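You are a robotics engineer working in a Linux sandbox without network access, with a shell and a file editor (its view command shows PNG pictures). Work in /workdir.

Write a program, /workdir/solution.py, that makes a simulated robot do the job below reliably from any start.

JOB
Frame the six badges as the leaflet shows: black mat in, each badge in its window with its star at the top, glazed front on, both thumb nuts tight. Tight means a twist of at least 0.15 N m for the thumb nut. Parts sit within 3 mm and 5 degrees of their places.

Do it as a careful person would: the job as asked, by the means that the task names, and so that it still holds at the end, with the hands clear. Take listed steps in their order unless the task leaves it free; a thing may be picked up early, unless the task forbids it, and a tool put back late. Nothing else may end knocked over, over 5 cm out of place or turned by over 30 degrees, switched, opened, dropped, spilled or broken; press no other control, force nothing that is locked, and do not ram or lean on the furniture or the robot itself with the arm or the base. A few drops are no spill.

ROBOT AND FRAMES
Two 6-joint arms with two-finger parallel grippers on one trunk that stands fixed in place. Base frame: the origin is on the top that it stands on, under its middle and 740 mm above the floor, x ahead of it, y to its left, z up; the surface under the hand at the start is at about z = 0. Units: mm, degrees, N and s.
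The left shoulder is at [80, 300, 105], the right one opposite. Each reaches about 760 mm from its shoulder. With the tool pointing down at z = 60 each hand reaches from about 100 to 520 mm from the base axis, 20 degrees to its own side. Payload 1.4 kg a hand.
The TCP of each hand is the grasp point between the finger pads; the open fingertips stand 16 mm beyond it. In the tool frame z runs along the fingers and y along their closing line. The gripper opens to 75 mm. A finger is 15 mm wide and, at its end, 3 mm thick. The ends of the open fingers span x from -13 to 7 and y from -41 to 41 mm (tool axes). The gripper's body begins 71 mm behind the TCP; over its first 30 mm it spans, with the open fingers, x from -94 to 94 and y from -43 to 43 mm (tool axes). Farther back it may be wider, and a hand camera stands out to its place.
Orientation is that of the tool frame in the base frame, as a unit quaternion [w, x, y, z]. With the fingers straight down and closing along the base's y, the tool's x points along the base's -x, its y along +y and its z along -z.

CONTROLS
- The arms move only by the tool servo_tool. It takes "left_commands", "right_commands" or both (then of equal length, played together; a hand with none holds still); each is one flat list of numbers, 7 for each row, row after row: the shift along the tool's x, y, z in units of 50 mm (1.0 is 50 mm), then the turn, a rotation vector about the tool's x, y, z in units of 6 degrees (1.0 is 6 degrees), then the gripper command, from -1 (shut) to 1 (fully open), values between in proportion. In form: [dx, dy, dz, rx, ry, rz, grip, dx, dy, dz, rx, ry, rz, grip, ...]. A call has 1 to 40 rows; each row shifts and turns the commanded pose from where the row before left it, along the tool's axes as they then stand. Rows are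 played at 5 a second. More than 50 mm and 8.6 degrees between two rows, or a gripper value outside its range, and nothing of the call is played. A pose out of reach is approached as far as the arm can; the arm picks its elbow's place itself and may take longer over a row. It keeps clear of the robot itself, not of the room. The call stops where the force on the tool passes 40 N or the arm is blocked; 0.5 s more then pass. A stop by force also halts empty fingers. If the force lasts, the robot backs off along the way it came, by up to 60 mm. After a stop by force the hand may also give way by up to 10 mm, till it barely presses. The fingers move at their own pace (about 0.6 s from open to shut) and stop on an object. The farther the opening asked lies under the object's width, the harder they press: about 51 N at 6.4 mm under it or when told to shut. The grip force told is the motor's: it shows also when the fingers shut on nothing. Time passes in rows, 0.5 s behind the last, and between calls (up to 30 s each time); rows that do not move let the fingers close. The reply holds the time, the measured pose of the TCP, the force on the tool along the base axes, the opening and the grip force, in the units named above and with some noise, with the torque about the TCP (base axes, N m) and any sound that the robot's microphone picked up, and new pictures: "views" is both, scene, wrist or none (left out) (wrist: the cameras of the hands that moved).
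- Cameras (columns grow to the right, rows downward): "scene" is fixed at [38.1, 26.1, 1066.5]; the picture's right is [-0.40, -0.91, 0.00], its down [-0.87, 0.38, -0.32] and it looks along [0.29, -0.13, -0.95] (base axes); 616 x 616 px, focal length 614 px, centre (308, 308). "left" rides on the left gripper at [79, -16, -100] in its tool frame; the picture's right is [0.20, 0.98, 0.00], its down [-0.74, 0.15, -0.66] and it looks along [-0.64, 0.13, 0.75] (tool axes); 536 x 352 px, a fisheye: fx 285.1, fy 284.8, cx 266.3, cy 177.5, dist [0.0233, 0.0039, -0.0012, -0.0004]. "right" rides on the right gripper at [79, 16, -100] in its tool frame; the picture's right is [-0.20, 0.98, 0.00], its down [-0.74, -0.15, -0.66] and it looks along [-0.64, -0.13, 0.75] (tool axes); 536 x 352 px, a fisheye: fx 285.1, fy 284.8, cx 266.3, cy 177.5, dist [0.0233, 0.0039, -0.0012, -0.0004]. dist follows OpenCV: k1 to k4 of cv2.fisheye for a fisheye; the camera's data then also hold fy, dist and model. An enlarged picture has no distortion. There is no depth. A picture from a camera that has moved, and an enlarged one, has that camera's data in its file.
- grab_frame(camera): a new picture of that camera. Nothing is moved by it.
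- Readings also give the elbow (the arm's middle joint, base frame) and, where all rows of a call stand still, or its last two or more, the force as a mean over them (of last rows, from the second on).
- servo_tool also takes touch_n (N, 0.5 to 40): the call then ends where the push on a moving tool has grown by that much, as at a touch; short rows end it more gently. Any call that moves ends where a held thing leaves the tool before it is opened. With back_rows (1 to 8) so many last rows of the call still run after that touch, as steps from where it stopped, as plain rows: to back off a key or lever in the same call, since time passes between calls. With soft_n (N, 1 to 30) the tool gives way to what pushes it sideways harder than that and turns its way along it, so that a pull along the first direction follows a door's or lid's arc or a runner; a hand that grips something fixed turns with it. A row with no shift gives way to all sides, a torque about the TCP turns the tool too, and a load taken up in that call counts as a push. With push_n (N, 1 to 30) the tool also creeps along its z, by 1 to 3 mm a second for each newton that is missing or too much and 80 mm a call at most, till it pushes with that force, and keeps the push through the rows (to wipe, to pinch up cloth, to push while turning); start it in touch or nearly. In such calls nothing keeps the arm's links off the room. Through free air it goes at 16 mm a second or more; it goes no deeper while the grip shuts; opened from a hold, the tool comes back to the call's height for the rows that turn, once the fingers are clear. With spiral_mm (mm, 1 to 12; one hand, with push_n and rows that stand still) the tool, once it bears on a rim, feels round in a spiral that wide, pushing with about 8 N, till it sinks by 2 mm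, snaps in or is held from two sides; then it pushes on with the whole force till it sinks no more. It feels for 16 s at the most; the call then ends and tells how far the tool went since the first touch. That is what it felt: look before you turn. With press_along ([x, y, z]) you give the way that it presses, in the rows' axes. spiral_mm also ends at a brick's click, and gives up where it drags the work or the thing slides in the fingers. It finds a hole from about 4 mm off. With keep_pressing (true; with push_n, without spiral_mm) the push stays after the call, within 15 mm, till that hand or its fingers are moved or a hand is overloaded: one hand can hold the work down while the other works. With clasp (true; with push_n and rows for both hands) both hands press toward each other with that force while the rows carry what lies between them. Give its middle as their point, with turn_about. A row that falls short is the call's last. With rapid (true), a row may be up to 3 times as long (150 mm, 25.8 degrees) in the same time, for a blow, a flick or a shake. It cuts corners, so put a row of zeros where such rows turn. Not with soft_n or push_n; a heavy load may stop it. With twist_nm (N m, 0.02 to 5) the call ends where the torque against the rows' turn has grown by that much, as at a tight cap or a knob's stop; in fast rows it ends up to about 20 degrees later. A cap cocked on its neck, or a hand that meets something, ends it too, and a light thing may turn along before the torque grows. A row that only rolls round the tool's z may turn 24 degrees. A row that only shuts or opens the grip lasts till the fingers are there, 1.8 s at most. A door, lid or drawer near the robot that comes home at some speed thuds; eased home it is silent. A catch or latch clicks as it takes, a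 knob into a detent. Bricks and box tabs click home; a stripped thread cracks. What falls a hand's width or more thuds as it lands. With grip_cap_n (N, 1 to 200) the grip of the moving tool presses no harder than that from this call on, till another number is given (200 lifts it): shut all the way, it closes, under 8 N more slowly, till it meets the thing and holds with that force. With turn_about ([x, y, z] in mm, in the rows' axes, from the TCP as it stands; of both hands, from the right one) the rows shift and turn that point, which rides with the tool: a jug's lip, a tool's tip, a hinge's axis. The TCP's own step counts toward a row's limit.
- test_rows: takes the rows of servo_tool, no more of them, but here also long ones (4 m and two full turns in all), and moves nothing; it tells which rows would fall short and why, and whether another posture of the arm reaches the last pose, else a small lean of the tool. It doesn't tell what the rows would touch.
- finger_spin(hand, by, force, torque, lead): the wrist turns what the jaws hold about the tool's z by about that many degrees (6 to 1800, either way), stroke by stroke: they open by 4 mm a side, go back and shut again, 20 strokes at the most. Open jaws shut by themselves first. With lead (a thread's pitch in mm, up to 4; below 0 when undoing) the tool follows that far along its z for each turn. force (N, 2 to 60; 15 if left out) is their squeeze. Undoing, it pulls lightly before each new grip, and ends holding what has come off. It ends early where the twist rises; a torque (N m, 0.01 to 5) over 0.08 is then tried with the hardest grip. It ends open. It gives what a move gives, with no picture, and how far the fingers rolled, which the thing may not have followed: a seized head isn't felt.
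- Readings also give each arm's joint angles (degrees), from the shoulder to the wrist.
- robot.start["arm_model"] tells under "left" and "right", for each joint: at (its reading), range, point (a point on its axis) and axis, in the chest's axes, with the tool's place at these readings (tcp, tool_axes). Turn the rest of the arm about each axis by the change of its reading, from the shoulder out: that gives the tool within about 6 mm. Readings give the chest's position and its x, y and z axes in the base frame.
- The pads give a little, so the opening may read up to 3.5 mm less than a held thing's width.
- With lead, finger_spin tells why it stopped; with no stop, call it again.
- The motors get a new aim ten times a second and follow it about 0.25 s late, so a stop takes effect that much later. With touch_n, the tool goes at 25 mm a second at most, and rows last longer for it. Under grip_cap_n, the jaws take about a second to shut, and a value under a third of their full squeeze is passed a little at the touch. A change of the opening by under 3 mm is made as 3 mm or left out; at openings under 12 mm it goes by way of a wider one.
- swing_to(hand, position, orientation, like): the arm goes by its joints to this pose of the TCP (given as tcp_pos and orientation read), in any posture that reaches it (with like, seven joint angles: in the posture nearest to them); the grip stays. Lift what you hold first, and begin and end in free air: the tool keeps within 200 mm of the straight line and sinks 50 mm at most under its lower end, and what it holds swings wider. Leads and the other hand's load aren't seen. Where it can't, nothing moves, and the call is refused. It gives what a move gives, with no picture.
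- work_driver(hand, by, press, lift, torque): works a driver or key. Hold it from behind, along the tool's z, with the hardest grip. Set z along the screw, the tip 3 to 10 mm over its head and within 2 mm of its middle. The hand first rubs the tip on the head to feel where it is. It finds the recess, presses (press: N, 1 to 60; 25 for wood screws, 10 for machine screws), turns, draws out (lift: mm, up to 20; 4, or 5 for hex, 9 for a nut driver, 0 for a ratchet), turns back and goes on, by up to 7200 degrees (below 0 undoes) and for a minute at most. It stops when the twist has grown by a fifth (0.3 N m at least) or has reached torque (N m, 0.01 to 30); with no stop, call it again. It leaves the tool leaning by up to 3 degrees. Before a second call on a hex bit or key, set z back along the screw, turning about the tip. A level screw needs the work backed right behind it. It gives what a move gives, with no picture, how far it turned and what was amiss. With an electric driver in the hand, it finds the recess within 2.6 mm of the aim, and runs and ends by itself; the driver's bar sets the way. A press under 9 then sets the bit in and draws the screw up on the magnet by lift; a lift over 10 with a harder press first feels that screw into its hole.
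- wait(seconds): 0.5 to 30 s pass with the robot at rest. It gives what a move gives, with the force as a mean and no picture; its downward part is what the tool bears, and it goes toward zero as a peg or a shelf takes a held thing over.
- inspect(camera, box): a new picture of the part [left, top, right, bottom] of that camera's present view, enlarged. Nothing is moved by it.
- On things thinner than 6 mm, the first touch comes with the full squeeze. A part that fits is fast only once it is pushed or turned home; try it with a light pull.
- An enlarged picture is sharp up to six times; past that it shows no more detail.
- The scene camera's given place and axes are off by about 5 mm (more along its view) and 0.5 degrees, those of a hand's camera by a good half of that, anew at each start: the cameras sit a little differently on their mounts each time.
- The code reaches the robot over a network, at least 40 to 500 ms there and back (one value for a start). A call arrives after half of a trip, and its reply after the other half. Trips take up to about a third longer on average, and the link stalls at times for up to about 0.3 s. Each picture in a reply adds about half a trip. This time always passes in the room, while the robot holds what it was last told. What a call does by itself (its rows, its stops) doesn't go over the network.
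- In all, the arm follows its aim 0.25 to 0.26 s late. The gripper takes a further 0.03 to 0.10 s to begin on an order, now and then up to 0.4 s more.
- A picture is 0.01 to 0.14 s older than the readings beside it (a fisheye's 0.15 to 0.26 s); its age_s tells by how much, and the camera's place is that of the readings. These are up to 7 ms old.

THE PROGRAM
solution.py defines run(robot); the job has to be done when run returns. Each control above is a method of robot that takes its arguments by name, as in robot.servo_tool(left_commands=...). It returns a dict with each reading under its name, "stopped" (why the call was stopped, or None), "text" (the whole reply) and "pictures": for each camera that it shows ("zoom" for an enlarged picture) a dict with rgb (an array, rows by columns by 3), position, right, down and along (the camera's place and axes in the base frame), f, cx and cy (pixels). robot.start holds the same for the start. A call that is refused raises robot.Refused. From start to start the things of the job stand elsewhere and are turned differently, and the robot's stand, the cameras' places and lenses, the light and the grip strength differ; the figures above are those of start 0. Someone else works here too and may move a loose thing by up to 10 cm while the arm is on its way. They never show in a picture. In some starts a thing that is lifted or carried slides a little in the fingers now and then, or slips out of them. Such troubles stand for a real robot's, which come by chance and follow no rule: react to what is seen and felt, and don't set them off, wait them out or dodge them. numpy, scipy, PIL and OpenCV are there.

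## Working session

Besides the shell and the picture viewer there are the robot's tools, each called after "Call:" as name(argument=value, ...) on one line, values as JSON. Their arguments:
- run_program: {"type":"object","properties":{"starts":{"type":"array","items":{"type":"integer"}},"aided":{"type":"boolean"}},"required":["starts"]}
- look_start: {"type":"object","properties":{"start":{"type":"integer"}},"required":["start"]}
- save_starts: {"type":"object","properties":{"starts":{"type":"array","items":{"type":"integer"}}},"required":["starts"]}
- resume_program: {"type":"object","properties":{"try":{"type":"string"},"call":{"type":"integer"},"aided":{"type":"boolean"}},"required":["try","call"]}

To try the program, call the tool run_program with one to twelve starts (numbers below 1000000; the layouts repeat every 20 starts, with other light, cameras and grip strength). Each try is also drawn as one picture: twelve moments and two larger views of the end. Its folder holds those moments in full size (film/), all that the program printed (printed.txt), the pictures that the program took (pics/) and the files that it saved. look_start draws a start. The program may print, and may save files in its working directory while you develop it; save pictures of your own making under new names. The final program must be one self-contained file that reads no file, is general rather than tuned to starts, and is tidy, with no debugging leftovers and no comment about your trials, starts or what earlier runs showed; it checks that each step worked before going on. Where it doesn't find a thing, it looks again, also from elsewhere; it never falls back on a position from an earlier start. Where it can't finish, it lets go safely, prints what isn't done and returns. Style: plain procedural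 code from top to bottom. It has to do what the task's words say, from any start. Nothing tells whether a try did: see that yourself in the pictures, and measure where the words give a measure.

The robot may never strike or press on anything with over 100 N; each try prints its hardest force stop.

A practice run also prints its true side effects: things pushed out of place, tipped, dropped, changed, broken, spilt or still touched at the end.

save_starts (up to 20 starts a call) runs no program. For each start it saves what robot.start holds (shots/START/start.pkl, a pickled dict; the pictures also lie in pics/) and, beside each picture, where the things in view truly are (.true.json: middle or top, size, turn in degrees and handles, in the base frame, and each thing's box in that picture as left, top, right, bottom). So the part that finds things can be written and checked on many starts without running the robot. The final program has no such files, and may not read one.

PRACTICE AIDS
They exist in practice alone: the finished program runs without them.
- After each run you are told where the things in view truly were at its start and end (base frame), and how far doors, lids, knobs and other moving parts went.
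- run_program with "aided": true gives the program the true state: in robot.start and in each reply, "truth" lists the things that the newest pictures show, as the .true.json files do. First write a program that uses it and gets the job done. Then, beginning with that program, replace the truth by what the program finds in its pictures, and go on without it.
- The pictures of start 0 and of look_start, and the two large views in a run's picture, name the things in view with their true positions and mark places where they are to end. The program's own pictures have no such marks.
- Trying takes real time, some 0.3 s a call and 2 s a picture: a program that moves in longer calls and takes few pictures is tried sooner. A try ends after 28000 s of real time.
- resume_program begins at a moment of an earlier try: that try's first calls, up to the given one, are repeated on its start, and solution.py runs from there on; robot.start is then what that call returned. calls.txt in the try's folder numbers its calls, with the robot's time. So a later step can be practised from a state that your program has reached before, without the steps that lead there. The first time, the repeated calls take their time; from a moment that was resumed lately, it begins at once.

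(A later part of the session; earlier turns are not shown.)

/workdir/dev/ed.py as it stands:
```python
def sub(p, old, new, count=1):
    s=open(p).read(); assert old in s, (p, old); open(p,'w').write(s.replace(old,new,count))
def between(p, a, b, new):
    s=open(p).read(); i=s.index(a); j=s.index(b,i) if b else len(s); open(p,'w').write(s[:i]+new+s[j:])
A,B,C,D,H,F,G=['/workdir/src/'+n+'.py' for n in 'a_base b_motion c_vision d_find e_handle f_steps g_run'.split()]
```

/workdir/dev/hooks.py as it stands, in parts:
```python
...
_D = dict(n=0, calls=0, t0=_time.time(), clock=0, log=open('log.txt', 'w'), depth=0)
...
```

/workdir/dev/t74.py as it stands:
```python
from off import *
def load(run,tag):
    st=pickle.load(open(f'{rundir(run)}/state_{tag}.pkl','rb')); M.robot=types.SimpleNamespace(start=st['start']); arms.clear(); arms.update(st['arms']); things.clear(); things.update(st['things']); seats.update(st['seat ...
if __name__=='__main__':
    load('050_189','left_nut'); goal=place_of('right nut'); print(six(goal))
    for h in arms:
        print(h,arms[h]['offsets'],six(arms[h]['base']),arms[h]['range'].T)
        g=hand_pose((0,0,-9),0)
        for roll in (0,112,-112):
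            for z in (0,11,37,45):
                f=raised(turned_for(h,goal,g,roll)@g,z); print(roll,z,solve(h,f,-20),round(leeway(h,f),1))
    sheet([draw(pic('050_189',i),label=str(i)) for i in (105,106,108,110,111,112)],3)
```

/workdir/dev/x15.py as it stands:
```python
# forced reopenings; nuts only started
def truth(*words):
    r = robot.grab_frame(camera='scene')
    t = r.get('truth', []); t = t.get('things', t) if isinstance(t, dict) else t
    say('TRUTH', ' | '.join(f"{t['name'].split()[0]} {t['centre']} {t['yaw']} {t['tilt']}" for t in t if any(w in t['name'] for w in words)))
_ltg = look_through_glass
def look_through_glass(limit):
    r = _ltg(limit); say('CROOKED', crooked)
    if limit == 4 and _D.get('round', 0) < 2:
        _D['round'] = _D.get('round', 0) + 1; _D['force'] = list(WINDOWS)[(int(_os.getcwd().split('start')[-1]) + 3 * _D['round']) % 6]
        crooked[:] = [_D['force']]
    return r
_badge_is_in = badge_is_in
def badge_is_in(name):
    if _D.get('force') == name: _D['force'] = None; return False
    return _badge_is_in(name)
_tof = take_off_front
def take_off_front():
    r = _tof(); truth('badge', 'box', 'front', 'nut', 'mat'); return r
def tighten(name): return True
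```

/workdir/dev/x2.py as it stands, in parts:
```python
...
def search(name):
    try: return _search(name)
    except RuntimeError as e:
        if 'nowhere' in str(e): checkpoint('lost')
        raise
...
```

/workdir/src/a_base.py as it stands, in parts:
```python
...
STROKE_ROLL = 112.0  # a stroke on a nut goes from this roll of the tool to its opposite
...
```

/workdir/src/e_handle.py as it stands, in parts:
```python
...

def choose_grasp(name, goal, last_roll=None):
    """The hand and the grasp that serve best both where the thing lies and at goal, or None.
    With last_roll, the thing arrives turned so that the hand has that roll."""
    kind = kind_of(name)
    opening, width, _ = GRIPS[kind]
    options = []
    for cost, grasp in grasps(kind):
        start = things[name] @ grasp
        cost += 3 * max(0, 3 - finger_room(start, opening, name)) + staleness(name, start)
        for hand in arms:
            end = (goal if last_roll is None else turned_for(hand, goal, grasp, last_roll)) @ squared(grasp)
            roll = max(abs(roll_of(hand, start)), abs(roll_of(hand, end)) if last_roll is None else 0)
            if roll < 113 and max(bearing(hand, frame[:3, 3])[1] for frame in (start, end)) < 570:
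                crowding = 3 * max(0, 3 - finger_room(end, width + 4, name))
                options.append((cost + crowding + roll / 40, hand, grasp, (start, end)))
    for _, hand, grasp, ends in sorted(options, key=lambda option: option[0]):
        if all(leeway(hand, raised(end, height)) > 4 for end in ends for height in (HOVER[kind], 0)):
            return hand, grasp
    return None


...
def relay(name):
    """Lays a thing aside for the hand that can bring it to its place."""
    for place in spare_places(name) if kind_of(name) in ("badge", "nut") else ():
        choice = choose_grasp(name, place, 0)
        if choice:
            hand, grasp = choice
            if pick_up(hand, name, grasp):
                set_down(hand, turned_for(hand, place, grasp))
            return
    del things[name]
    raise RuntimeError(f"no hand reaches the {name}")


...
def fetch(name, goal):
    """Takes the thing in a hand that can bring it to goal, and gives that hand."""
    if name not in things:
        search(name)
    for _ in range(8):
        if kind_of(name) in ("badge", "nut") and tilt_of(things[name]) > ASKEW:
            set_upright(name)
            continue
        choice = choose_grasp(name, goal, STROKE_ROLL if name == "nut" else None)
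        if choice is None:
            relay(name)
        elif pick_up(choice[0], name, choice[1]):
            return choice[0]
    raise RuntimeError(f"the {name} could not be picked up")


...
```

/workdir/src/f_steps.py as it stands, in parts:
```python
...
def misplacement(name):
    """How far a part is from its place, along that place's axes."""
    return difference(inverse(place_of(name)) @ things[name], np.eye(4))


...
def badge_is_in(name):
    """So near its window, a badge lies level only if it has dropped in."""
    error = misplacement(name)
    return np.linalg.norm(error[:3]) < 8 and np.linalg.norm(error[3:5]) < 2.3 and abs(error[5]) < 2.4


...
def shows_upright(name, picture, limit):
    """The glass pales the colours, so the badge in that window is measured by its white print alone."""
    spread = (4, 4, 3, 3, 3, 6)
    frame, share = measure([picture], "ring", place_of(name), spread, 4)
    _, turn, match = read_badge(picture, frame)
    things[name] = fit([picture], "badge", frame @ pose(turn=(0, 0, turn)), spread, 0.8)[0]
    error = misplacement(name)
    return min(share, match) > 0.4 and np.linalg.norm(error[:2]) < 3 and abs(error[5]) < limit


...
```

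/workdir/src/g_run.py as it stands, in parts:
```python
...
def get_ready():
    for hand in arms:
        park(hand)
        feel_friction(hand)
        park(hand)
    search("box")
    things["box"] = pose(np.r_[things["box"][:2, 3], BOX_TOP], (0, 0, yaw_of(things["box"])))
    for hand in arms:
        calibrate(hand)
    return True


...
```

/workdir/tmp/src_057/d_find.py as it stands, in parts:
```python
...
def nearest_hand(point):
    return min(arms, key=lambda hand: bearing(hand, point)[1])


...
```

```bash
cd /workdir; python3 - <<'EOF'
import glob,re
for f in sorted(glob.glob('runs/059_*/log.txt')):
    L=open(f).read().split('\n'); n=0
    for i,l in enumerate(L):
        if 'find_stud' in l and 'XX' not in l: st=l.split('find_stud')[1].strip(); n=0
        if '> start_nut' in l: nm=l.split('start_nut')[1].strip()
        if 'watch_nut' in l and 'XX' not in l: n+=1
        if 'watch_nut' in l and 'XX' not in l and i+1<len(L) and ' gap ' in L[i+1] and '25.' in L[i+1]+'25.'*('26.' in L[i+1]):
            bad=any('not on its stud' in m for m in L[i:i+14])
            print(f[14:17],l[:5],nm[:5],L[i+1].split('gap')[1].split()[0][0],L[i+1].split('->')[1].split()[0],'| stud',st,'| w',l.split('watch_nut')[1].split('F')[0].strip(),n,'BAD' if bad else '')
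EOF
```

```text
240 [291  left  l 25.9 | stud [0.09 0.21 0.  ] | w [-0.27  0.19  9.94] 1 
240 [352  right r 25.3 | stud [ 0.31 -0.09  0.  ] | w [ 0.76 -0.23 11.43] 1 
240 [598  left  l 25.9 | stud [-1.   -0.49  0.  ] | w [-1.31 -0.23 10.17] 1 
240 [640  right r 27.5 | stud [ 0.13 -0.48  0.  ] | w [-0.46 -0.4  11.41] 2 
240 [828  left  l 27.5 | stud [-0.32 -0.64  0.  ] | w [-0.35 -0.62 11.5 ] 1 
240 [875  right r 27.4 | stud [ 0.17 -0.61 -0.  ] | w [ 0.66 -0.63 11.9 ] 2 
241 [307  left  l 25.2 | stud [-1.11 -0.13 -0.  ] | w [-1.18 -0.04 12.04] 3 
241 [446  right l 25.2 | stud [ 0.37 -0.98 -0.  ] | w [ 0.44 -1.35 10.31] 2 
241 [748  left  l 25.2 | stud [-0.78  0.7  -0.  ] | w [-1.08  0.41 11.44] 2 
241 [803  right r 25.7 | stud [-0.02  0.49  0.  ] | w [ 0.11  0.57 10.56] 1 
241 [1168 left  l 25.9 | stud [-1.06 -1.08 -0.  ] | w [-0.85 -1.07 11.99] 2 
241 [1231 right r 25.4 | stud [ 0.39 -0.97 -0.  ] | w [ 0.66 -0.98 11.6 ] 1 
242 [313  left  l 25.2 | stud [-0.9   0.14  0.  ] | w [-0.78  0.06 11.39] 1 
242 [361  right l 25.4 | stud [-1.12  0.04 -0.  ] | w [-0.91 -0.11 10.62] 2 BAD
242 [460  right l 26.0 | stud [ 0.49 -1.14 -0.  ] | w [ 0.19 -1.02 11.17] 4 
242 [650  left  l 24.8 | stud [-1.   -0.66  0.  ] | w [-0.59 -0.39 10.6 ] 1 
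242 [699  right r 25.8 | stud [-0.47 -0.86 -0.  ] | w [-0.81 -0.81 12.22] 3 
242 [891  left  l 25.8 | stud [-1.02 -0.2  -0.  ] | w [-1.22 -0.54 10.99] 2 
242 [936  right r 25.8 | stud [-0.34  0.13  0.  ] | w [-0.36  0.21 10.09] 2 
243 [352  left  l 25.3 | stud [-0.54  0.6   0.  ] | w [-0.3   0.66 10.77] 2 
243 [386  right l 25.3 | stud [-0.92  0.03 -0.  ] | w [-0.74 -0.04 11.15] 1 
243 [550  left  l 25.9 | stud [-0.74 -0.48 -0.  ] | w [-0.61  0.07 11.88] 1 
243 [600  right r 25.0 | stud [-0.41 -1.21 -0.  ] | w [-0.69 -1.33 10.  ] 3 BAD
243 [685  right r 25.3 | stud [ 0.7  -1.59 -0.  ] | w [ 0.74 -1.72 12.35] 5 
243 [857  left  l 25.6 | stud [-0.75 -0.96 -0.  ] | w [-1.   -1.26 11.09] 2 
243 [904  right r 25.9 | stud [-0.4  -1.05 -0.  ] | w [-0.12 -1.37  7.82] 2 
245 [297  left  l 25.0 | stud [-0.72  0.53  0.  ] | w [-1.02  0.39 11.49] 2 
245 [348  right l 25.5 | stud [-1.07  0.49 -0.  ] | w [-1.19  0.35 11.59] 2 
245 [513  left  l 25.8 | stud [-0.74 -0.15  0.  ] | w [-0.59  0.07 10.34] 2 
245 [557  right l 25.2 | stud [-0.99 -0.27 -0.  ] | w [-1.34 -0.21 11.86] 2 
245 [735  left  l 26.0 | stud [-0.75 -0.23  0.  ] | w [-0.78 -0.39 11.67] 3 
245 [778  right l 26.0 | stud [-1.01 -0.41 -0.  ] | w [-0.52 -0.67 10.57] 1 
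247 [305  left  l 25.3 | stud [-0.93  0.75  0.  ] | w [-0.65  0.78 10.65] 2 
247 [344  right l 25.6 | stud [-0.96  0.65 -0.  ] | w [-1.08  0.66 11.85] 1 
247 [516  left  l 25.5 | stud [-1.22 -0.91  0.  ] | w [-0.8  -0.96 10.09] 1 
247 [566  right r 25.1 | stud [ 0.21 -0.48 -0.  ] | w [ 0.57  0.09 11.11] 3 
247 [749  left  l 25.8 | stud [-0.88  0.12 -0.  ] | w [-1.07  0.37 11.4 ] 1 
247 [803  right l 26.0 | stud [-1.12  0.81  0.  ] | w [-0.9   1.37 11.38] 4 
248 [308  left  l 25.5 | stud [-0.67 -0.65 -0.  ] | w [-0.76 -0.47 10.92] 3 
248 [372  right l 25.5 | stud [-0.32 -0.53 -0.  ] | w [ 0.13 -1.05 12.56] 4 
248 [565  left  l 25.8 | stud [-0.5   0.85  0.  ] | w [-0.4   1.16 12.12] 3 
248 [633  right l 25.1 | stud [-0.28 -0.82 -0.  ] | w [-0.9  -0.75 11.12] 4 BAD
248 [720  right r 25.8 | stud [-0.34 -0.5  -0.  ] | w [-0.15 -0.76 12.23] 3 
248 [984  left  l 25.5 | stud [-1.14  0.48  0.  ] | w [-0.76  0.1  11.63] 1 
248 [1030 right r 25.8 | stud [-0.54  0.21 -0.  ] | w [-0.34  0.42 11.09] 2 
251 [297  left  l 25.1 | stud [-0.34  0.3   0.  ] | w [-0.54 -0.02 10.76] 1 
251 [344  right l 25.1 | stud [-1.11  0.5  -0.  ] | w [-0.53  0.78 10.91] 2 
251 [550  left  l 25.7 | stud [-1.05  0.38  0.  ] | w [-0.64  0.49 10.42] 1 
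251 [588  right r 25.4 | stud [ 0.74  0.29 -0.  ] | w [0.99 0.4  9.76] 1 
251 [778  left  l 25.1 | stud [-0.83 -0.86 -0.  ] | w [-0.45 -0.85 11.68] 3 
251 [817  right l 25.4 | stud [-1.   -0.72 -0.  ] | w [-1.36 -0.69 10.6 ] 1 
```

```bash
cd /workdir; sed -n 1171,1250p runs/059_start241/log.txt | cut -c1-190 | grep -v "  fit .* nut .* q 0.[0-4]"; sed -n 1009,1030p runs/059_start241/log.txt | cut -c1-170
```

```text
[948 1895s] == checkpoint put_front2 real 1757
[948 1895s] > put_nut left nut
[949 1897s]   gap left 44 -> 43.7 0.1
[951 1902s]   fit [291] front [291.57 -13.44  39.83   0.31   0.06  -1.88] d [ 1.28  0.57 -1.22  0.22  0.12  0.2 ] q 1.00
[952 1902s] > start_nut left nut
[952 1902s] > search nut
[954 1908s]   fit [293] glint [305.15 405.06  22.29   0.04  -0.     0.  ] d [ 0.09 -0.58  0.29  0.04 -0.    0.  ] q 0.22
[954 1908s]   fit [293] glint [154.13 443.93  22.1    0.01  -0.02   0.  ] d [-0.93  0.79  0.1   0.01 -0.02  0.  ] q 0.10
[954 1908s]   fit [293] glint [301.81 403.38  30.29   0.04  -0.    -0.  ] d [-0.24 -0.76  0.29  0.04 -0.   -0.  ] q 0.22
[954 1908s]   fit [293] glint [151.07 441.58  30.11   0.01  -0.02  -0.  ] d [-0.98  1.44  0.11  0.01 -0.02 -0.  ] q 0.10
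[954 1908s]   fit [293] glint [309.22 407.12  12.4    0.03  -0.    -0.  ] d [-0.34 -0.02  0.4   0.03 -0.   -0.  ] q 0.22
[954 1908s]   fit [293] glint [136.7  110.06   8.08   0.01   0.08   0.  ] d [ 1.14 -0.08 -3.92  0.01  0.08  0.  ] q 1.00
[954 1908s]   spot 293 nut True [136.7  110.06   8.08   0.01   0.08   0.  ]
[955 1910s]   gap left 75 -> 74.9 0.1
[957 1915s]   fit [294] nut [152.76  98.9   14.72  -0.35  -0.14   0.43] d [ 2.55 -3.66 -7.28 -0.35 -0.14  0.43] q 0.84
[957 1915s]   fit [294] nut [152.94 105.36  16.65 -71.72  50.33 -19.19] d [-2.29  2.14  6.95  3.14 -1.21  8.6 ] q 0.77
[957 1915s]   fit [294] nut [148.83  97.86  17.12  69.19 -65.39 -29.46] d [-1.47  3.33  7.38  3.89 -2.08  2.55] q 0.77
[957 1915s]   spot 294 nut True [152.76  98.9   14.72  -0.35  -0.14   0.43]
[957 1915s]   choose_grasp nut [295.03  91.43  54.39   0.31   0.06  -1.88] 112.0 -> left [  0.     0.     7.    46.59 173.87  75.  ]
[957 1915s] > pick_up left nut [  0.     0.     7.    46.59 173.87  75.  ]
[958 1917s]   gap left 40 -> 39.8 0.2
[960 1919s]   fit [295] nut [151.04  98.51  14.25   0.33   0.04   0.44] d [-0.02 -0.79 -0.56  0.33  0.03  0.44] q 0.82
[960 1919s]   spot 295 nut True [151.04  98.51  14.25   0.33   0.04   0.44]
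[962 1926s]   settle left [ 151.04   98.47   35.32  -45.26 -174.09   75.43] 1.0 2 -> [-0.59  0.16 -0.74 -0.05 -0.18 -0.15]
[963 1926s]   fit [296] glint [141.54  89.01  14.32   0.     0.     0.  ] d [0. 0. 0. 0. 0. 0.] q 0.00
[963 1926s]   fit [296] glint [162.54 123.51  14.32   0.     0.     0.  ] d [0. 0. 0. 0. 0. 0.] q 0.00
[963 1926s]   fit [296] glint [147.54 123.51  30.     0.     0.     0.  ] d [0. 0. 0. 0. 0. 0.] q 0.00
[963 1926s]   fit [296] glint [140.04  87.51  12.     0.     0.     0.  ] d [0. 0. 0. 0. 0. 0.] q 0.00
[963 1926s]   fit [296] glint [161.04 122.01  12.     0.     0.     0.  ] d [0. 0. 0. 0. 0. 0.] q 0.00
[963 1926s]   fit [296] glint [153.16 116.86  52.5   -0.    -0.     0.  ] d [ 1.12 -6.65  0.5  -0.   -0.    0.  ] q 0.06
[963 1926s]   spot 296 nut False 
[963 1926s] XX pick_up the nut is not where it was
[963 1926s] == checkpoint mishap10 real 1779
[964 1928s] > find_box_again True
[965 1929s]   gap left 75 -> 74.9 0.0
[967 1933s]   fit [297] front [290.15 -14.14  40.74  -0.08   0.44  -1.99] d [-0.42  0.3   9.92 -0.08  0.44  0.01] q 1.00
[967 1933s]   spot 297 front True [290.15 -14.14  40.74  -0.08   0.44  -1.99]
[967 1933s] > put_nut left nut
[968 1935s]   gap left 44 -> 43.7 0.0
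[970 1940s]   fit [298] front [291.55 -13.59  39.72   0.41   0.04  -1.95] d [ 1.4   0.55 -1.02  0.49 -0.4   0.04] q 0.99
[971 1940s] > start_nut left nut
[971 1940s]   choose_grasp nut [295.13  91.24  54.47   0.41   0.04  -1.95] 112.0 -> left [  0.     0.     7.   155.88  90.    30.  ]
[971 1940s] > pick_up left nut [  0.     0.     7.   155.88  90.    30.  ]
[972 1942s]   gap left 40 -> 39.8 0.0
[975 1954s]   fit [300] glint [176.04  74.01  14.32   0.     0.     0.  ] d [0. 0. 0. 0. 0. 0.] q 0.00
[975 1954s]   fit [300] glint [171.54  74.01  30.     0.     0.     0.  ] d [0. 0. 0. 0. 0. 0.] q 0.00
[975 1954s]   fit [300] glint [126.54 123.51  30.     0.     0.     0.  ] d [0. 0. 0. 0. 0. 0.] q 0.00
[975 1954s]   fit [300] glint [176.04  74.01  12.     0.     0.     0.  ] d [0. 0. 0. 0. 0. 0.] q 0.00
[975 1954s]   fit [300] glint [176.04  86.01  52.     0.     0.     0.  ] d [0. 0. 0. 0. 0. 0.] q 0.00
[975 1954s]   fit [300] glint [134.04 117.51  52.     0.     0.     0.  ] d [0. 0. 0. 0. 0. 0.] q 0.00
[975 1954s]   spot 300 nut False 
[975 1954s] > search nut
[976 1955s]   gap left 75 -> 74.9 0.2
[978 1960s]   spot 301 nut False 
[978 1960s]   fit [301] glint [129.12 183.69  12.9    0.05   0.01  -0.  ] d [ 0.58 -0.33 -1.35  0.05  0.01 -0.  ] q 1.00
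[978 1960s]   spot 301 nut True [129.12 183.69  12.9    0.05   0.01  -0.  ]
[978 1960s]   choose_grasp nut [295.13  91.24  54.47   0.41   0.04  -1.95] 112.0 -> left [  -0.     -0.      7.    155.88   90.   -150.  ]
[978 1960s] > pick_up left nut [  -0.     -0.      7.    155.88   90.   -150.  ]
[979 1962s]   gap left 40 -> 39.8 0.2
[981 1969s]   fit [302] nut [129.13 183.05  14.29   0.2    0.51  -0.03] d [ 0.31  0.37  1.38  0.2   0.51 -0.03] q 0.81
[981 1969s]   spot 302 nut True [129.13 183.05  14.29   0.2    0.51  -0.03]
[982 1971s] !! servo_tool {} | left hand out of reach, approached as far as the arm can: row 3 (row 3: the arm would meet the robot's body; short by 5.0 mm and 0.0 degrees) gaps 39.8 28.6
[982 1971s]   LAG left 16 [ 0.66  1.46  2.99 -3.73  0.54  0.97] at [ 44.98 -38.38 145.43  67.06  90.56  74.89]
[983 1972s] !! servo_tool {} | left hand out of reach, approached as far as the arm can: row 1 (row 1: the arm would meet the robot's body; short by 7.0 mm and 3.0 degrees) gaps 39.8 28.6
[983 1972s]   LAG left 15 [ 0.46  1.41  2.97 -3.49  0.48  0.77] at [ 45.18 -38.32 145.46  66.82  90.63  75.09]
[983 1972s]   settle left [ 129.19  183.03   35.4  -155.52  -89.79 -150.  ] 1.0 2 -> [ -0.12   0.9  -15.34   0.98   0.25   0.31]
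[984 1972s]   fit [303] nut [128.9  182.75  14.59   0.24   0.55   0.04] d [-0.23 -0.3   0.31  0.04  0.04  0.04] q 0.81
[984 1972s]   fit [303] nut [128.89 182.74  14.62   0.29   0.61   0.18] d [-0.23 -0.31  0.33  0.1   0.1   0.17] q 0.81
[984 1972s]   fit [303] nut [128.9  182.75  14.6    0.24   0.55   0.04] d [-0.23 -0.3   0.32  0.04  0.05  0.04] q 0.81
[985 1976s]   LAG left 29 [ 0.14  1.4   6.11 -7.56  0.11  0.14] at [ 45.04 -38.32 145.56  66.77  90.51  74.95]
[985 1976s]   sink left 50.7->21.6 err [-0.23  0.16 28.79 -0.04  0.12  0.01] F [-1.1 -0.5  2.3]
[986 1979s]   LAG left 26 [ 0.03  0.97  5.57 -6.54  0.    0.03] at [ 45.   -37.97 145.92  66.07  90.51  74.91]
[986 1979s]   sink left 50.4->22.6 err [ 0.71 -0.67 25.7  -0.    0.    0.  ] F [-0.3  0.1  1.9]
[987 1982s]   gap left 0 -> 0.0 41.8
[987 1982s] XX pick_up the fingers missed the nut
[987 1982s] == checkpoint mishap11 real 1815
[989 1985s]   gap left 8.0 -> 7.9 0.1
[990 1987s] > search nut
[991 1988s]   gap left 75 -> 74.9 0.0
[993 1994s]   fit [304] glint [130.23 184.37  13.76   0.04   0.01  -0.  ] d [ 0.87 -0.24 -0.84  0.04  0.01 -0.  ] q 1.00
[820 1636s] STEP look_through_glass_42 True
[820 1636s] == checkpoint look_through_glass_42 real 1507
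[820 1636s] > take_off_nut left nut
[821 1642s]   gap left 44 -> 43.7 0.1
[823 1648s]   fit [257] front [291.41 -14.82  39.58   0.4    0.1   -1.82] d [ 2.38  1.37 -0.61  0.54 -0.07  0.5 ] q 0.97
[824 1648s]   fit [258] nut [293.68  90.68  60.12   0.4    0.11  -1.82] d [-1.1   0.65  2.81  0.    0.01 -0.  ] q 0.67
[825 1653s]   settle left [ 293.7    90.64   67.12 -178.07  -23.42 -172.51] 1.0 3 -> [ 0.23  0.59 -0.77  0.1   0.15 -0.14]
[826 1655s]   gap left 0 -> 22.8 27.0
[828 1663s]   sink left 67.1->75.1 err [-1.2   0.11  0.52  0.02  0.49  1.26] F [ 1.   0.2 -3.4]
[829 1663s]   fit [259] front [289.02 -17.06  42.32   0.09   0.19  -2.15] d [-2.39 -2.24  2.74 -0.31  0.09 -0.33] q 0.97
[830 1663s]   fit [260] nut [290.82  87.73  68.59  -1.4    0.43  66.81] d [-0.85 -2.12 -1.56 -1.06  0.03 -0.02] q 0.94
[830 1663s]   fit [260] nut [290.83  87.75  68.43  -0.36   0.42  66.83] d [ 0.01  0.02 -0.15 -0.02  0.01  0.  ] q 0.86
[830 1663s]   watch_nut [-2.18 -0.09 11.96] F [ 1.   0.2 -3.4]
[830 1663s] > set_down left [149.39 100.    14.     0.     0.   -73.84]
[832 1675s]   settle left [149.92  98.34  33.21 -50.47 172.65 106.3 ] 2.0 3 12 -> [-1.32  0.93 -0.8   0.46 -0.11  0.87]
[832 1675s] > lower left [149.39 100.    14.     0.     0.   -73.84]
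[833 1677s]   sink left 34.0->22.2 err [-0.36  1.63  1.29  0.41 -0.05  0.09] F [ 0.3 -0.2  7.2]
[834 1678s]   sink left 23.5->21.0 err [ 0.09  0.19  2.3  -0.    0.    0.  ] F [0.9 0.4 9.6]
[835 1679s]   gap left 29 -> 29.0 0.1
[836 1681s]   sink left 18.5->40.5 err [ 1.04 -0.82  0.16  0.17 -0.14  0.09] F [ 0.7 -0.3 -1.9]
[836 1681s] STEP take_off_nut_left_nut2 True
[836 1681s] == checkpoint take_off_nut_left_nut2 real 1555
```

```bash
cd /workdir; sed -n 348,420p runs/059_start241/log.txt | grep -E "settle|watch_nut|find_stud|!!|LAG|XX|choose|pick_up" | cut -c1-200; grep -E "misplacement (red|blue|green|yellow|orange|purple)" runs/059_start241/log.txt | awk -F'[][ ]+' '$2>454 && $2<472' | cut -c1-120; echo; grep -E "settle|watch_nut|find_stud|!!|LAG|XX|> start_nut" runs/059_start243/log.txt | awk -F'[][ ]+' '$2>880' | cut -c1-200;  grep -E "misplacement (red|blue|green|yellow|orange|purple)|CROOKED" runs/059_start243/log.txt | tail -16 | cut -c1-120
```

```text
[324  636s]   choose_grasp nut [ 287.74 -119.89   54.7    -0.43    0.04   -2.88] 112.0 -> left [ -0.     0.     7.   155.88 -90.   150.  ]
[324  636s] > pick_up left nut [ -0.     0.     7.   155.88 -90.   150.  ]
[329  646s]   settle left [ 247.46  202.99   44.32 -154.85   91.11  149.53] 1.0 2 -> [ 1.11  0.4  -0.78 -0.07 -0.03  0.13]
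[336  663s]   settle left [ 287.73 -119.93   97.26 -121.83 -132.29 -132.64] 2.0 3 12 -> [ 0.06  0.48  0.18 -0.05 -0.23 -0.06]
[338  663s]   find_stud [ 0.07 -0.22 -0.  ]
[344  680s]   settle left [ 285.32 -121.88   74.16 -122.6  -131.26 -133.05] 0.4 6 12 -> [ 1.23 -0.56  3.7  -0.41 -0.07 -0.09]
[346  680s]   watch_nut [-1.65 -1.35  8.91] F [-1.7  2.5 -0.7]
[352  698s]   settle left [ 285.81 -120.1    72.83 -122.49 -131.64 -132.94] 0.4 6 12 -> [-1.25 -0.24 -1.44  0.38 -0.02 -0.  ]
[354  698s]   watch_nut [ 1.25  0.38 12.76] F [0.2 0.4 1.4]
[360  716s]   settle left [ 285.9  -120.49   72.81 -122.49 -131.58 -132.95] 0.4 6 12 -> [-0.38  1.07 -4.21  0.6   0.2  -0.17]
[362  716s]   watch_nut [ 0.51 -1.37 15.72] F [0.5 0.3 1.8]
[368  734s]   settle left [ 285.87 -120.47   72.62 -122.54 -131.62 -132.95] 0.4 6 12 -> [ 0.46  1.58 -2.24  0.16  0.18  0.19]
[370  734s]   watch_nut [-0.51 -1.62 13.53] F [-0.1  0.8  1.4]
[376  751s]   settle left [ 286.02 -120.66   72.62 -122.45 -131.55 -132.95] 0.4 6 12 -> [ 0.82  0.23  0.53 -0.09  0.   -0.17]
[378  751s]   watch_nut [-0.    2.33 10.09] F [0.8 0.1 1.1]
[384  769s]   settle left [ 285.26 -123.46   73.31 -122.94 -131.07 -133.17] 0.4 6 12 -> [-1.01  1.61 -3.73  0.63  0.26 -0.02]
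[386  769s]   watch_nut [ 1.   -2.96 15.7 ] F [0.9 0.  1.9]
[391  784s]   settle left [ 285.37 -122.38   72.64 -122.83 -131.31 -133.09] 0.4 6 12 -> [ 0.37 -0.06 -1.19  0.12 -0.03  0.05]
[393  784s]   watch_nut [ 0.39 -1.84 12.08] F [ 0.6 -0.2  2.4]
[399  802s]   settle left [ 284.68 -120.71   73.05 -122.73 -131.42 -133.04] 0.4 6 12 -> [-0.2   0.65 -2.04  0.53 -0.   -0.02]
[401  802s]   watch_nut [ 0.02 -0.81 13.34] F [ 1.4 -0.6  2.2]
[401  802s] XX start_nut the right nut could not be lined up with its stud
[405  814s]   settle left [ 247.16  202.89   41.78 -154.5    91.04  149.49] 2.0 3 12 -> [-1.   -0.51  0.53  0.08  0.22 -0.12]
[458  938s]   misplacement green -> [ 1.34 -3.2   1.45 -0.63  0.27 -3.87]
[459  938s]   misplacement yellow -> [ 0.85 -2.36  0.55 -0.58  0.32  3.35]
[460  938s]   misplacement red -> [ 1.15 -2.    0.1  -0.53  0.33  8.08]
[461  938s]   misplacement orange -> [ 0.08 -1.93  1.66 -0.57  0.31 -0.16]
[462  938s]   misplacement purple -> [ 1.15 -1.94  0.99 -0.6   0.34  0.37]
[463  938s]   misplacement blue -> [ 1.05 -1.87  0.66 -0.59  0.33  8.49]
[468  955s]   misplacement green -> [ 1.95 -1.46 -2.54  1.1   0.5  -3.33]
[469  955s]   misplacement red -> [ 0.87 -0.44 -0.3   1.25  0.36  8.53]
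[470  955s]   misplacement blue -> [ 0.79 -1.16  0.15  1.24  0.32  8.82]

[881 1943s]   settle right [ 193.25   -0.68   27.    121.73 -132.58  -47.44] 1.0 2 -> [0.36 0.26 0.34 0.13 0.04 0.05]
[888 1959s]   settle right [ 335.8    61.8    99.29 -171.12   55.45  -17.95] 2.0 3 12 -> [ 0.62  0.92 -0.66  0.45 -0.28 -0.02]
[890 1959s]   find_stud [-0.4  -1.05 -0.  ]
[894 1972s]   settle right [ 332.04   62.9    69.66 -171.5    53.96  -17.47] 0.4 6 12 -> [ 0.17  0.23  0.51  0.06 -0.03  0.13]
[896 1972s]   watch_nut [ 1.85  0.23 12.15] F [ 0.3 -0.8  1.3]
[902 1990s]   settle right [ 329.62   61.39   68.31 -171.75   53.69  -17.36] 0.4 6 12 -> [ 0.01  0.72  3.41  0.26 -0.11 -0.12]
[904 1990s]   watch_nut [-0.12 -1.37  7.82] F [-0.4 -4.2 -0.2]
[793 1746s]   misplacement purple -> [ 0.28 -1.04  0.15 -0.04 -0.01  0.64]
[794 1746s]   misplacement blue -> [ 0.41 -0.95  0.02 -0.07  0.01  1.38]
[915 2018s]   misplacement green -> [ 0.13 -1.31 -0.47 -0.03 -0.77 -3.92]
[916 2018s]   misplacement yellow -> [-0.39 -1.88 -0.72 -0.02 -0.73  0.94]
[917 2018s]   misplacement red -> [ 0.85 -0.77 -0.39 -0.03 -0.72  2.73]
[918 2018s]   misplacement orange -> [ 0.71 -2.42 -1.2  -0.06 -0.8   1.04]
[919 2018s]   misplacement purple -> [ 1.42 -2.15 -0.97 -0.07 -0.82  2.53]
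[920 2018s]   misplacement blue -> [ 0.64 -2.19 -1.14  0.09 -0.8   1.63]
[920 2018s] CROOKED []
[924 2025s]   misplacement green -> [-0.15 -1.26 -0.51 -0.03 -0.81 -4.  ]
[925 2025s]   misplacement yellow -> [-0.63 -1.84 -0.8  -0.09 -0.77  0.81]
[926 2025s]   misplacement red -> [ 0.67 -0.68 -0.33 -0.09 -0.8   2.66]
[927 2025s]   misplacement orange -> [ 0.27 -2.32 -1.33 -0.11 -0.83  0.92]
[928 2025s]   misplacement purple -> [ 0.95 -2.21 -1.55 -0.07 -0.77  2.37]
[929 2025s]   misplacement blue -> [ 0.3  -2.09 -1.48  0.11 -0.72  1.53]
[929 2025s] CROOKED []
```

```bash
cd /workdir; python3 - <<'EOF'
import glob,re,numpy as np
np.set_printoptions(linewidth=200,suppress=True,precision=2)
num=lambda s:np.array([float(x) for x in re.findall(r'-?\d+\.?\d*(?:e-?\d+)?',s)])
R=[];G=[]
for f in sorted(glob.glob('runs/0[345]*/log.txt')):
    if int(f[5:8])<47 and int(f[5:8]) not in (35,36,37): continue
    L=open(f).read().split('\n'); prev=None; glass=False
    for i,l in enumerate(L):
        m=re.search(r'\[ *(\d+) +\d+s\] +settle (\w+) \[(.*?)\] 0.4 6 12 -> \[(.*?)\]',l)
        if m:
            g=num(m[3]); e=num(m[4]); reach=np.hypot(g[0]-80,g[1]-(300 if m[2]=='left' else -300))
            w=[k for k in L[i+1:i+12] if 'watch_nut [' in k]
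            z=num(w[0].split('watch_nut')[1])[2] if w else np.nan
            R.append((m[2]=='left',reach,np.hypot(*e[:2]),e[2],z,int(f[5:8])))
        if '> look_through_glass' in l: glass=True
        if 'STEP' in l: glass=False
        if glass and 'misplacement' in l: G.append(num(l.split('->')[1]))
R=np.array(R)
for left in (1,0):
  for lo,hi in ((150,300),(300,350),(350,400),(400,425),(425,450),(450,520)):
    S=R[(R[:,0]==left)&(R[:,1]>=lo)&(R[:,1]<hi)]
    if len(S): print('left' if left else 'right',lo,hi,len(S),'lat med/p90',np.percentile(S[:,2],(50,90)),'z err p5/50/95/max',np.percentile(S[:,3],(5,50,95,100)),'nut z<9.3: %.2f'%np.mean(S[:,4]<9.3),'z>13: %.2f'%np.mean(S[:,4]>13))
G=np.array(G); print(len(G)); 
for nm,v in (('xy',np.linalg.norm(G[:,:2],axis=1)),('xyz',np.linalg.norm(G[:,:3],axis=1)),('tilt',np.linalg.norm(G[:,3:5],axis=1)),('yaw',np.abs(G[:,5]))): print(nm,np.percentile(v,(50,90,99)),np.sort(v)[-6:])
EOF
sed -n '/^def settle/,/^def sink/p' src/b_motion.py
```

```text
left 150 300 181 lat med/p90 [0.31 0.89] z err p5/50/95/max [-1.25 -0.08  1.1   1.86] nut z<9.3: 0.02 z>13: 0.01
left 300 350 114 lat med/p90 [0.32 0.71] z err p5/50/95/max [-1.05 -0.08  1.26  1.57] nut z<9.3: 0.01 z>13: 0.01
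left 350 400 87 lat med/p90 [0.29 0.39] z err p5/50/95/max [-1.31 -0.19  1.26  1.52] nut z<9.3: 0.02 z>13: 0.01
left 400 425 8 lat med/p90 [0.74 1.48] z err p5/50/95/max [-1.75 -0.67  1.75  2.18] nut z<9.3: 0.00 z>13: 0.25
left 425 450 25 lat med/p90 [0.35 1.57] z err p5/50/95/max [-3.78 -0.14  1.44  2.29] nut z<9.3: 0.00 z>13: 0.24
left 450 520 14 lat med/p90 [0.99 1.56] z err p5/50/95/max [-3.9  -1.31  2.15  3.7 ] nut z<9.3: 0.07 z>13: 0.50
right 150 300 25 lat med/p90 [0.31 1.09] z err p5/50/95/max [-1.41 -0.41  0.74  1.24] nut z<9.3: 0.00 z>13: 0.00
right 300 350 66 lat med/p90 [0.35 0.85] z err p5/50/95/max [-1.1   0.07  1.26  1.57] nut z<9.3: 0.02 z>13: 0.00
right 350 400 72 lat med/p90 [0.33 1.09] z err p5/50/95/max [-1.57 -0.1   1.23  2.54] nut z<9.3: 0.07 z>13: 0.06
right 425 450 14 lat med/p90 [0.38 1.1 ] z err p5/50/95/max [-2.48 -0.14  2.02  3.41] nut z<9.3: 0.07 z>13: 0.29
201
xy [1.3  2.28 3.19] [2.73 3.08 3.12 3.19 3.47 3.49]
xyz [1.37 2.55 3.54] [3.12 3.19 3.52 3.54 3.7  3.76]
tilt [0.42 0.81 1.55] [1.5  1.53 1.55 1.55 1.56 1.57]
yaw [0.48 2.53 8.49] [4.11 4.26 8.08 8.49 8.53 8.82]
def settle(hand, goal, within, tries, lever=0):
    """Brings the tool exactly to goal. Every joint backs off and comes in slowly from the side
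    from which it will go on down, so that friction and backlash are the same each time."""
    arm = arms[hand]
    joints = solve_leaning(hand, goal, 3.0)
    down = np.linalg.solve(chain(hand, joints + arm["offsets"])[1], [0, 0, -1, 0, 0, 0])
    back = np.where(np.abs(down) > 0.02, np.sign(down), 1) * [0.8, 0.6, 0.7, 0.7, 0.8, 1.0]
    blocked = 0
    for attempt in range(tries):
        end = joints if attempt < 2 else (joints + arm["joints"]) / 2
        path = line(hand, tool(hand), tool(hand, end - back), 8)
        expect_free(follow(hand, path + [end - back * share for share in (1, 0.9, 0.7, 0.5, 0.3, 0.15, 0.05, 0)]))
        error = difference(tool(hand, joints), tool(hand))
        blocked = blocked + 1 if attempt > 0 and error[2] < -3.5 else 0
        if blocked > 1:
            raise RuntimeError(f"something is in the way of the {hand} hand")
        if np.hypot(np.linalg.norm(error[:2]), lever * np.radians(error[5])) < within and abs(error[2]) < within + 1.2:
            break
    return error


def sink(hand, height, stride=2.0, **options):
```

```bash
cd /workdir; python3 - <<'EOF'
import sys; sys.path.insert(0,'dev')
from ed import *
sub(H,'''def choose_grasp(name, goal, last_roll=None):
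    """The hand and the grasp that serve best both where the thing lies and at goal, or None.
''','''def choose_grasp(name, goal, hands, last_roll=None):
    """Which of these hands and which grasp serve best both where the thing lies and at goal, or None.
''')
sub(H,'''        for hand in arms:
            end = (goal if''','''        for hand in hands:
            end = (goal if''')
sub(H,'choice = choose_grasp(name, place, 0)','choice = choose_grasp(name, place, arms, 0)')
sub(H,'''        choice = choose_grasp(name, goal, STROKE_ROLL if name == "nut" else None)
''','''        if name == "nut":  # only the nearer hand is steady enough over the stud
            choice = choose_grasp(name, goal, [nearest_hand(goal[:3, 3])], STROKE_ROLL)
        else:
            choice = choose_grasp(name, goal, arms)
''')
sub(F,'''def badge_is_in(name):''','''def badge_is_in(name, limit=2.4):''')
sub(F,'''    """So near its window, a badge lies level only if it has dropped in."""''','''    """So near its window, a badge lies level only if it has dropped in. It may be turned by up to limit."""''')
sub(F,'abs(error[5]) < 2.4','abs(error[5]) < limit')
sub(F,'''    error = misplacement(name)
    return min(share, match) > 0.4 and np.linalg.norm(error[:2]) < 3 and abs(error[5]) < limit
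''','''    return min(share, match) > 0.4 and badge_is_in(name, limit)
''')
sub('dev/x15.py','''def badge_is_in(name):
    if _D.get('force') == name: _D['force'] = None; return False
    return _badge_is_in(name)''','''def badge_is_in(name, *a):
    if _D.get('force') == name: _D['force'] = None; return False
    return _badge_is_in(name, *a)''')
EOF
grep -n "choose_grasp" src/*.py; cat dev/t76.py; grep -E "XX|TRUTH" runs/059_start240/log.txt | cut -c1-330
```

```text
src/e_handle.py:74:def choose_grasp(name, goal, hands, last_roll=None):
src/e_handle.py:253:        choice = choose_grasp(name, place, arms, 0)
src/e_handle.py:321:            choice = choose_grasp(name, goal, [nearest_hand(goal[:3, 3])], STROKE_ROLL)
src/e_handle.py:323:            choice = choose_grasp(name, goal, arms)
from t74 import *
from multiprocessing import Pool
import collections
cv2.setNumThreads(1)
BOX={**{k:(342,10) for k in (0,6,10)},1:(292,10),**{k:(342,60) for k in (2,4,8,12,14,15,16,17,18,19)},**{k:(292,60) for k in (7,11,13)},**{k:(342,160) for k in (3,5,9)}}
HOME={'mat':(117,-262,22,0),'green':(-67,-192,24,20),'yellow':(3,-332,24,-50),'red':(-67,-262,24,35),'orange':(3,-262,24,-40),'purple':(-67,-332,24,60),'blue':(3,-192,24,-25),'front':(97,258,34,0)}
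def slack(name,goal,roll):
    c=choose_grasp(name,goal,roll)
    if c is None: return None
    h,g=c; end=(goal if roll is None else turned_for(h,goal,g,roll))@g
    return h[0],round(min(leeway(h,raised(e,z)) for e in (things[name]@g,end) for z in (0,HOVER[kind_of(name)])),1)
def job(r):
    load(r,'get_ready'); s=int(r.split('start')[1]); box0=things['box']; out=[]
    for b in sorted(set(BOX.values())):
        things.clear(); box=things['box']=moved(box0,(*np.subtract(b,BOX[s%20]),0))
        for n,(x,y,z,a) in HOME.items(): things[n]=box@pose((x,y,z-27),(0,0,a))
        def test(name,goal,roll,tag):
            d=slack(name,goal,roll); how='direct'
            if d is None and kind_of(name) in ('badge','nut'):
                place=next(spare_places(name)); c=choose_grasp(name,place,0); how='relay'
                if c:
                    things[name]=turned_for(c[0],place,c[1]); d=slack(name,goal,roll)
            out.append((b,tag,how,d,os.path.basename(r)))
        for n in HOME: test(n,place_of(n),None,n); things[n]=place_of(n)
        for n in STUDS:
            things['nut']=box@pose((-50,215 if n=='left nut' else 295,-4)); test('nut',place_of(n),STROKE_ROLL,n)
            h=nearest_hand(place_of(n)[:3,3]); g=hand_pose((0,0,-8),0)
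            out.append((b,n+' strokes','',(h[0],min(leeway(h,turned_for(h,raised(place_of(n),z),g,a)@g) for a in (112,60,0,-60,-112) for z in (0,6))),os.path.basename(r)))
    return out
if __name__=='__main__':
    runs=[r for r in sorted(glob.glob('/workdir/runs/0[345]*')) if os.path.exists(r+'/state_get_ready.pkl') and os.path.exists(r+'/state_put_mat.pkl') and r[-12:-9]!='034']
    print(len(runs),flush=True)
    res=sum(Pool(2).map(job,runs,2),[]); pickle.dump(res,open('/workdir/tmp/reach.pkl','wb'))
    G=collections.defaultdict(list)
    for b,t,how,d,r in res: G[b,t].append((how,d,r))
    for (b,t),v in G.items():
        ok=[d[1] for _,d,_ in v if d]; bad=[r for _,d,r in v if not d]
        if bad or min(ok)<4 or 'nut' in t: print(b,t,dict(collections.Counter((how,d[0]) for how,d,_ in v if d)),'min',round(min(ok),1),'med',round(np.median(ok),1),'NONE',bad[:6],len(bad))
[400  828s] XX set_down a move was stopped: stopped in row 5 (right hand): the held thing left the tool; the commanded pose is now the measured one
[440  913s] TRUTH window [341.0, 10.0, 17.0] -89.0 0 | glazed [440.0, 268.0, 27.0] -90.0 0 | red [371.0, 71.0, 19.0] -91.0 0 | yellow [373.0, 10.0, 19.0] -90.0 0 | green [374.0, -51.0, 19.0] -89.0 0 | blue [310.0, 70.0, 19.0] -89.0 0 | purple [311.0, 10.0, 19.0] -90.0 0 | orange [311.0, -52.0, 19.0] -89.0 0 | thumb [456.0, 200.0
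[526 1074s] XX start_nut the left hand does not see the nut in the other
[668 1389s] XX take_off_nut the nut has shifted in the hand
[670 1400s] XX set_down a move was stopped: stopped in row 39 (left hand): the held thing left the tool; the commanded pose is now the measured one
[728 1522s] TRUTH window [342.0, 10.0, 17.0] -89.0 0 | glazed [442.0, 267.0, 27.0] -90.0 0 | red [371.0, 71.0, 19.0] -91.0 0 | yellow [373.0, 10.0, 19.0] -89.0 0 | green [374.0, -51.0, 19.0] -89.0 0 | blue [310.0, 70.0, 19.0] -88.0 0 | purple [311.0, 10.0, 19.0] -90.0 0 | orange [311.0, -51.0, 19.0] -90.0 0 | thumb [181.0, 127.0
```

```bash
cd /workdir; grep -B16 -A14 "XX take_off_nut" runs/059_start240/log.txt | cut -c1-180; echo ------; grep -B14 -A12 "XX take_off_nut" runs/059_start241/log.txt | cut -c1-180; echo; grep -h -A14 "> take_off_nut" runs/059_*/log.txt | grep -E "watch_nut" | cut -c12-80 | paste - - 
```

```text
[653 1360s]   misplacement yellow -> [ 1.1  -1.69  0.55 -0.11  0.07  0.03]
[654 1360s]   misplacement red -> [ 0.   -1.61  0.62 -0.09  0.   -1.26]
[655 1360s]   misplacement orange -> [ 0.4  -1.14  0.59 -0.09  0.06 -0.8 ]
[656 1360s]   misplacement purple -> [ 0.56 -0.93  0.51 -0.09  0.09 -0.11]
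[657 1360s]   misplacement blue -> [ 0.55 -1.89  0.65 -0.05  0.1   1.09]
[657 1360s] CROOKED []
[657 1360s] STEP look_through_glass_42 True
[657 1360s] == checkpoint look_through_glass_42 real 1261
[657 1360s] > take_off_nut left nut
[658 1365s]   gap left 44 -> 45.0 0.0
[660 1371s]   fit [195] front [339.59  21.7   40.27   0.33   0.08  -0.31] d [ 3.65  0.37 -0.5  -0.   -0.04  0.49] q 0.96
[661 1371s]   fit [196] nut [339.3  126.37  62.17   0.39   0.07  -0.31] d [-0.88 -0.25  4.29  0.05 -0.02  0.  ] q 0.62
[663 1379s]   settle left [ 339.32  126.33   69.17 -169.03  -60.74 -160.24] 1.0 3 -> [-0.27 -0.86  1.61 -0.25  0.1   0.04]
[664 1381s]   gap left 0 -> 22.1 24.3
[666 1389s]   sink left 68.2->76.2 err [-0.24 -3.93  0.91 -0.61 -0.02  0.72] F [ 0.4  1.  -2.9]
[667 1389s]   fit [197] front [337.51  15.88  46.67  -0.53  -0.11  -0.53] d [-2.07 -5.82  6.4  -0.86 -0.2  -0.21] q 0.96
[668 1389s] XX take_off_nut the nut has shifted in the hand
[668 1389s] == checkpoint mishap4 real 1292
[669 1392s] > set_down left [197.56 100.    14.     0.     0.   -53.97]
[670 1400s] !! servo_tool {} | stopped in row 39 (left hand): the held thing left the tool; the commanded pose is now the measured one gaps 0.0 44.5
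[670 1400s] XX set_down a move was stopped: stopped in row 39 (left hand): the held thing left the tool; the commanded pose is now the measured one
[670 1400s] == checkpoint mishap5 real 1301
[672 1403s]   gap left 8.0 -> 8.0 0.0
[673 1405s] > search nut
[674 1407s]   gap left 75 -> 75.0 0.1
[676 1409s]   fit [199] glint [176.6  140.48  14.     0.08   0.21   0.  ] d [ 1.16  4.29  0.    0.08  0.21 -0.  ] q 1.00
[676 1409s]   spot 199 nut True [176.6  140.48  14.     0.08   0.21   0.  ]
[676 1409s] > find_box_again True
[678 1412s]   fit [200] front [339.37  21.96  41.65   0.14   0.07   0.04] d [-0.15  1.07  3.97  0.14  0.07  2.04] q 1.00
[678 1412s]   spot 200 front True [339.37  21.96  41.65   0.14   0.07   0.04]
[678 1412s] > take_off_nut left nut
------
[490 1009s] == checkpoint take_off_nut_left_nut1 real 955
[490 1009s] > take_off_nut right nut
[491 1012s]   gap right 44 -> 43.9 0.1
[494 1024s]   fit [144] front [292.42 -14.57  40.07  -0.31   0.14  -1.84] d [ 3.87  0.48 -1.88 -0.44  0.    0.46] q 0.94
[495 1024s]   fit [145] nut [ 289.6  -120.73   60.04   -0.27    0.12   -1.84] d [ 0.52 -1.3   2.39  0.04 -0.02 -0.  ] q 0.71
[497 1032s]   settle right [ 289.56 -120.72   67.04   -5.71  179.63  -88.18] 1.0 3 -> [ 0.05  0.01  0.46  0.12 -0.06  0.18]
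[498 1034s]   gap right 0 -> 22.8 26.9
[500 1042s]   sink right 66.6->74.6 err [ 0.38  0.31  2.29 -0.12  0.03  0.81] F [-0.7  0.  -3.6]
[501 1042s]   fit [146] front [294.95 -16.94  40.78  -0.48   0.03  -2.26] d [ 2.53 -2.37  0.71 -0.17 -0.11 -0.42] q 0.94
[502 1042s]   fit [147] nut [ 291.89 -121.75   73.32   -0.04   -0.74  152.31] d [ 0.77 -0.51  1.9  -0.47 -0.42 -0.01] q 0.45
[502 1042s]   fit [147] nut [ 291.94 -121.69   73.29   -0.52   -0.12  152.38] d [ 0.82 -0.45  1.88 -0.95  0.19  0.05] q 0.43
[502 1042s]   fit [147] nut [ 291.99 -121.81   73.45    0.41   -0.33  152.33] d [ 0.1  -0.06  0.13 -0.02 -0.01 -0.  ] q 0.43
[502 1042s]   fit [147] nut [ 292.02 -121.84   73.51    0.34   -0.36  152.33] d [ 0.13 -0.09  0.2  -0.09 -0.05 -0.  ] q 0.43
[502 1042s]   fit [147] nut [ 292.   -121.82   73.46    0.4    -0.33  152.33] d [ 0.11 -0.07  0.15 -0.02 -0.01 -0.  ] q 0.43
[502 1042s] XX take_off_nut the nut has shifted in the hand
[502 1042s] == checkpoint mishap3 real 989
[503 1045s] > set_down right [ 150.38 -100.     14.      0.      0.     65.73]
[506 1055s]   settle right [ 150.42  -99.93   31.44  -74.45 -163.81 -114.44] 2.0 3 12 -> [ 0.96  0.37  0.29  0.16  0.14 -0.06]
[506 1055s] > lower right [ 150.38 -100.     14.      0.      0.     65.73]
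[507 1057s]   sink right 31.2->20.4 err [-0.16 -0.36  5.33 -0.19 -0.13 -0.16] F [1.6 0.5 8. ]
[508 1058s]   sink right 25.8->23.3 err [ 0.  -0.   2.3  0.   0.   0. ] F [ 1.8  1.6 13.1]
[509 1060s]   gap right 29 -> 29.0 0.0
[510 1062s]   sink right 26.3->48.3 err [ 0.71  1.72 -5.36  0.22 -0.13  0.  ] F [ 0.3 -0.7 -1.8]
[510 1062s] > find_box_again True
[511 1063s]   gap left 75 -> 74.9 0.1
[513 1072s]   LAG left 12 [-1.5  -0.39 -0.24 -0.25  0.65 -0.68] at [56.01 31.25 66.16 77.78 90.69 -1.2 ]
[514 1072s]   fit [148] front [289.51 -13.78  40.97   0.11   0.22  -2.33] d [-1.44  1.16  9.19  0.11  0.22 -0.33] q 1.00

   watch_nut [ 1.92 -1.35 12.65] F [ 0.2  0.4 -4.2]	   watch_nut [ 1.2   0.67 16.06] F [-1.1  0.4 -3.2]
   watch_nut [ 0.91  0.45 14.93] F [-0.6  0.1 -2.8]	   watch_nut [-0.43 -1.67 13.55] F [ 0.9  1.2 -2.8]
   watch_nut [-2.18 -0.09 11.96] F [ 1.   0.2 -3.4]	   watch_nut [ 1.06  1.42 17.1 ] F [-0.8 -1.  -3.5]
   watch_nut [ 0.32 -2.87 16.  ] F [ 0.1  0.5 -4.1]	   watch_nut [ 0.93 -0.56 16.05] F [-1.  -0.2 -3.6]
   watch_nut [-0.23 -1.84 17.09] F [ 1.   0.5 -2.9]	   watch_nut [ 0.43  0.12 17.35] F [-0.3  0.3 -3.1]
   watch_nut [ 2.88 -1.27 18.94] F [ 0.3  0.  -3.2]	   watch_nut [-0.37  0.1  18.17] F [-0.2 -0.2 -3. ]
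   watch_nut [ 0.72 -2.57 18.97] F [ 0.   1.3 -2.4]	   watch_nut [ 0.03 -0.58 18.79] F [-0.3  0.6 -3.2]
   watch_nut [ 0.18 -0.82 16.12] F [ 0.4  0.5 -3.2]	   watch_nut [-1.29  1.05 13.94] F [ 0.4  0.4 -2.5]
   watch_nut [ 0.91 -1.01 15.77] F [ 0.6  0.6 -3.4]	   watch_nut [-0.14 -0.57 15.27] F [-0.4  0.6 -3. ]
   watch_nut [-0.34 -1.67 16.19] F [ 0.5  0.8 -3.3]	   watch_nut [ 0.51  1.54 15.84] F [-1.   1.  -3.6]
   watch_nut [-0.36 -1.32 15.63] F [ 1.3  0.7 -3.4]	   watch_nut [ 1.81 -0.04 14.83] F [-0.8  1.3 -3.3]
   watch_nut [ 0.67 -1.68 15.9 ] F [-0.5  0.6 -3.6]	   watch_nut [ 0.64 -0.16 15.04] F [ 0.2  0.1 -3.1]
   watch_nut [ 0.39 -0.77 15.29] F [ 1.3 -0.1 -3. ]	   watch_nut [ 1.14  1.22 17.29] F [-0.4  0.9 -3.2]
   watch_nut [ 2.27 -1.71 18.37] F [ 0.9  0.7 -2.8]	   watch_nut [ 1.21  2.56 15.49] F [-0.3  0.4 -3.6]
   watch_nut [ 0.17 -2.88 18.34] F [ 1.4  0.7 -3.3]	   watch_nut [ 1.31  1.89 15.97] F [ 0.1  0.1 -2.6]
```

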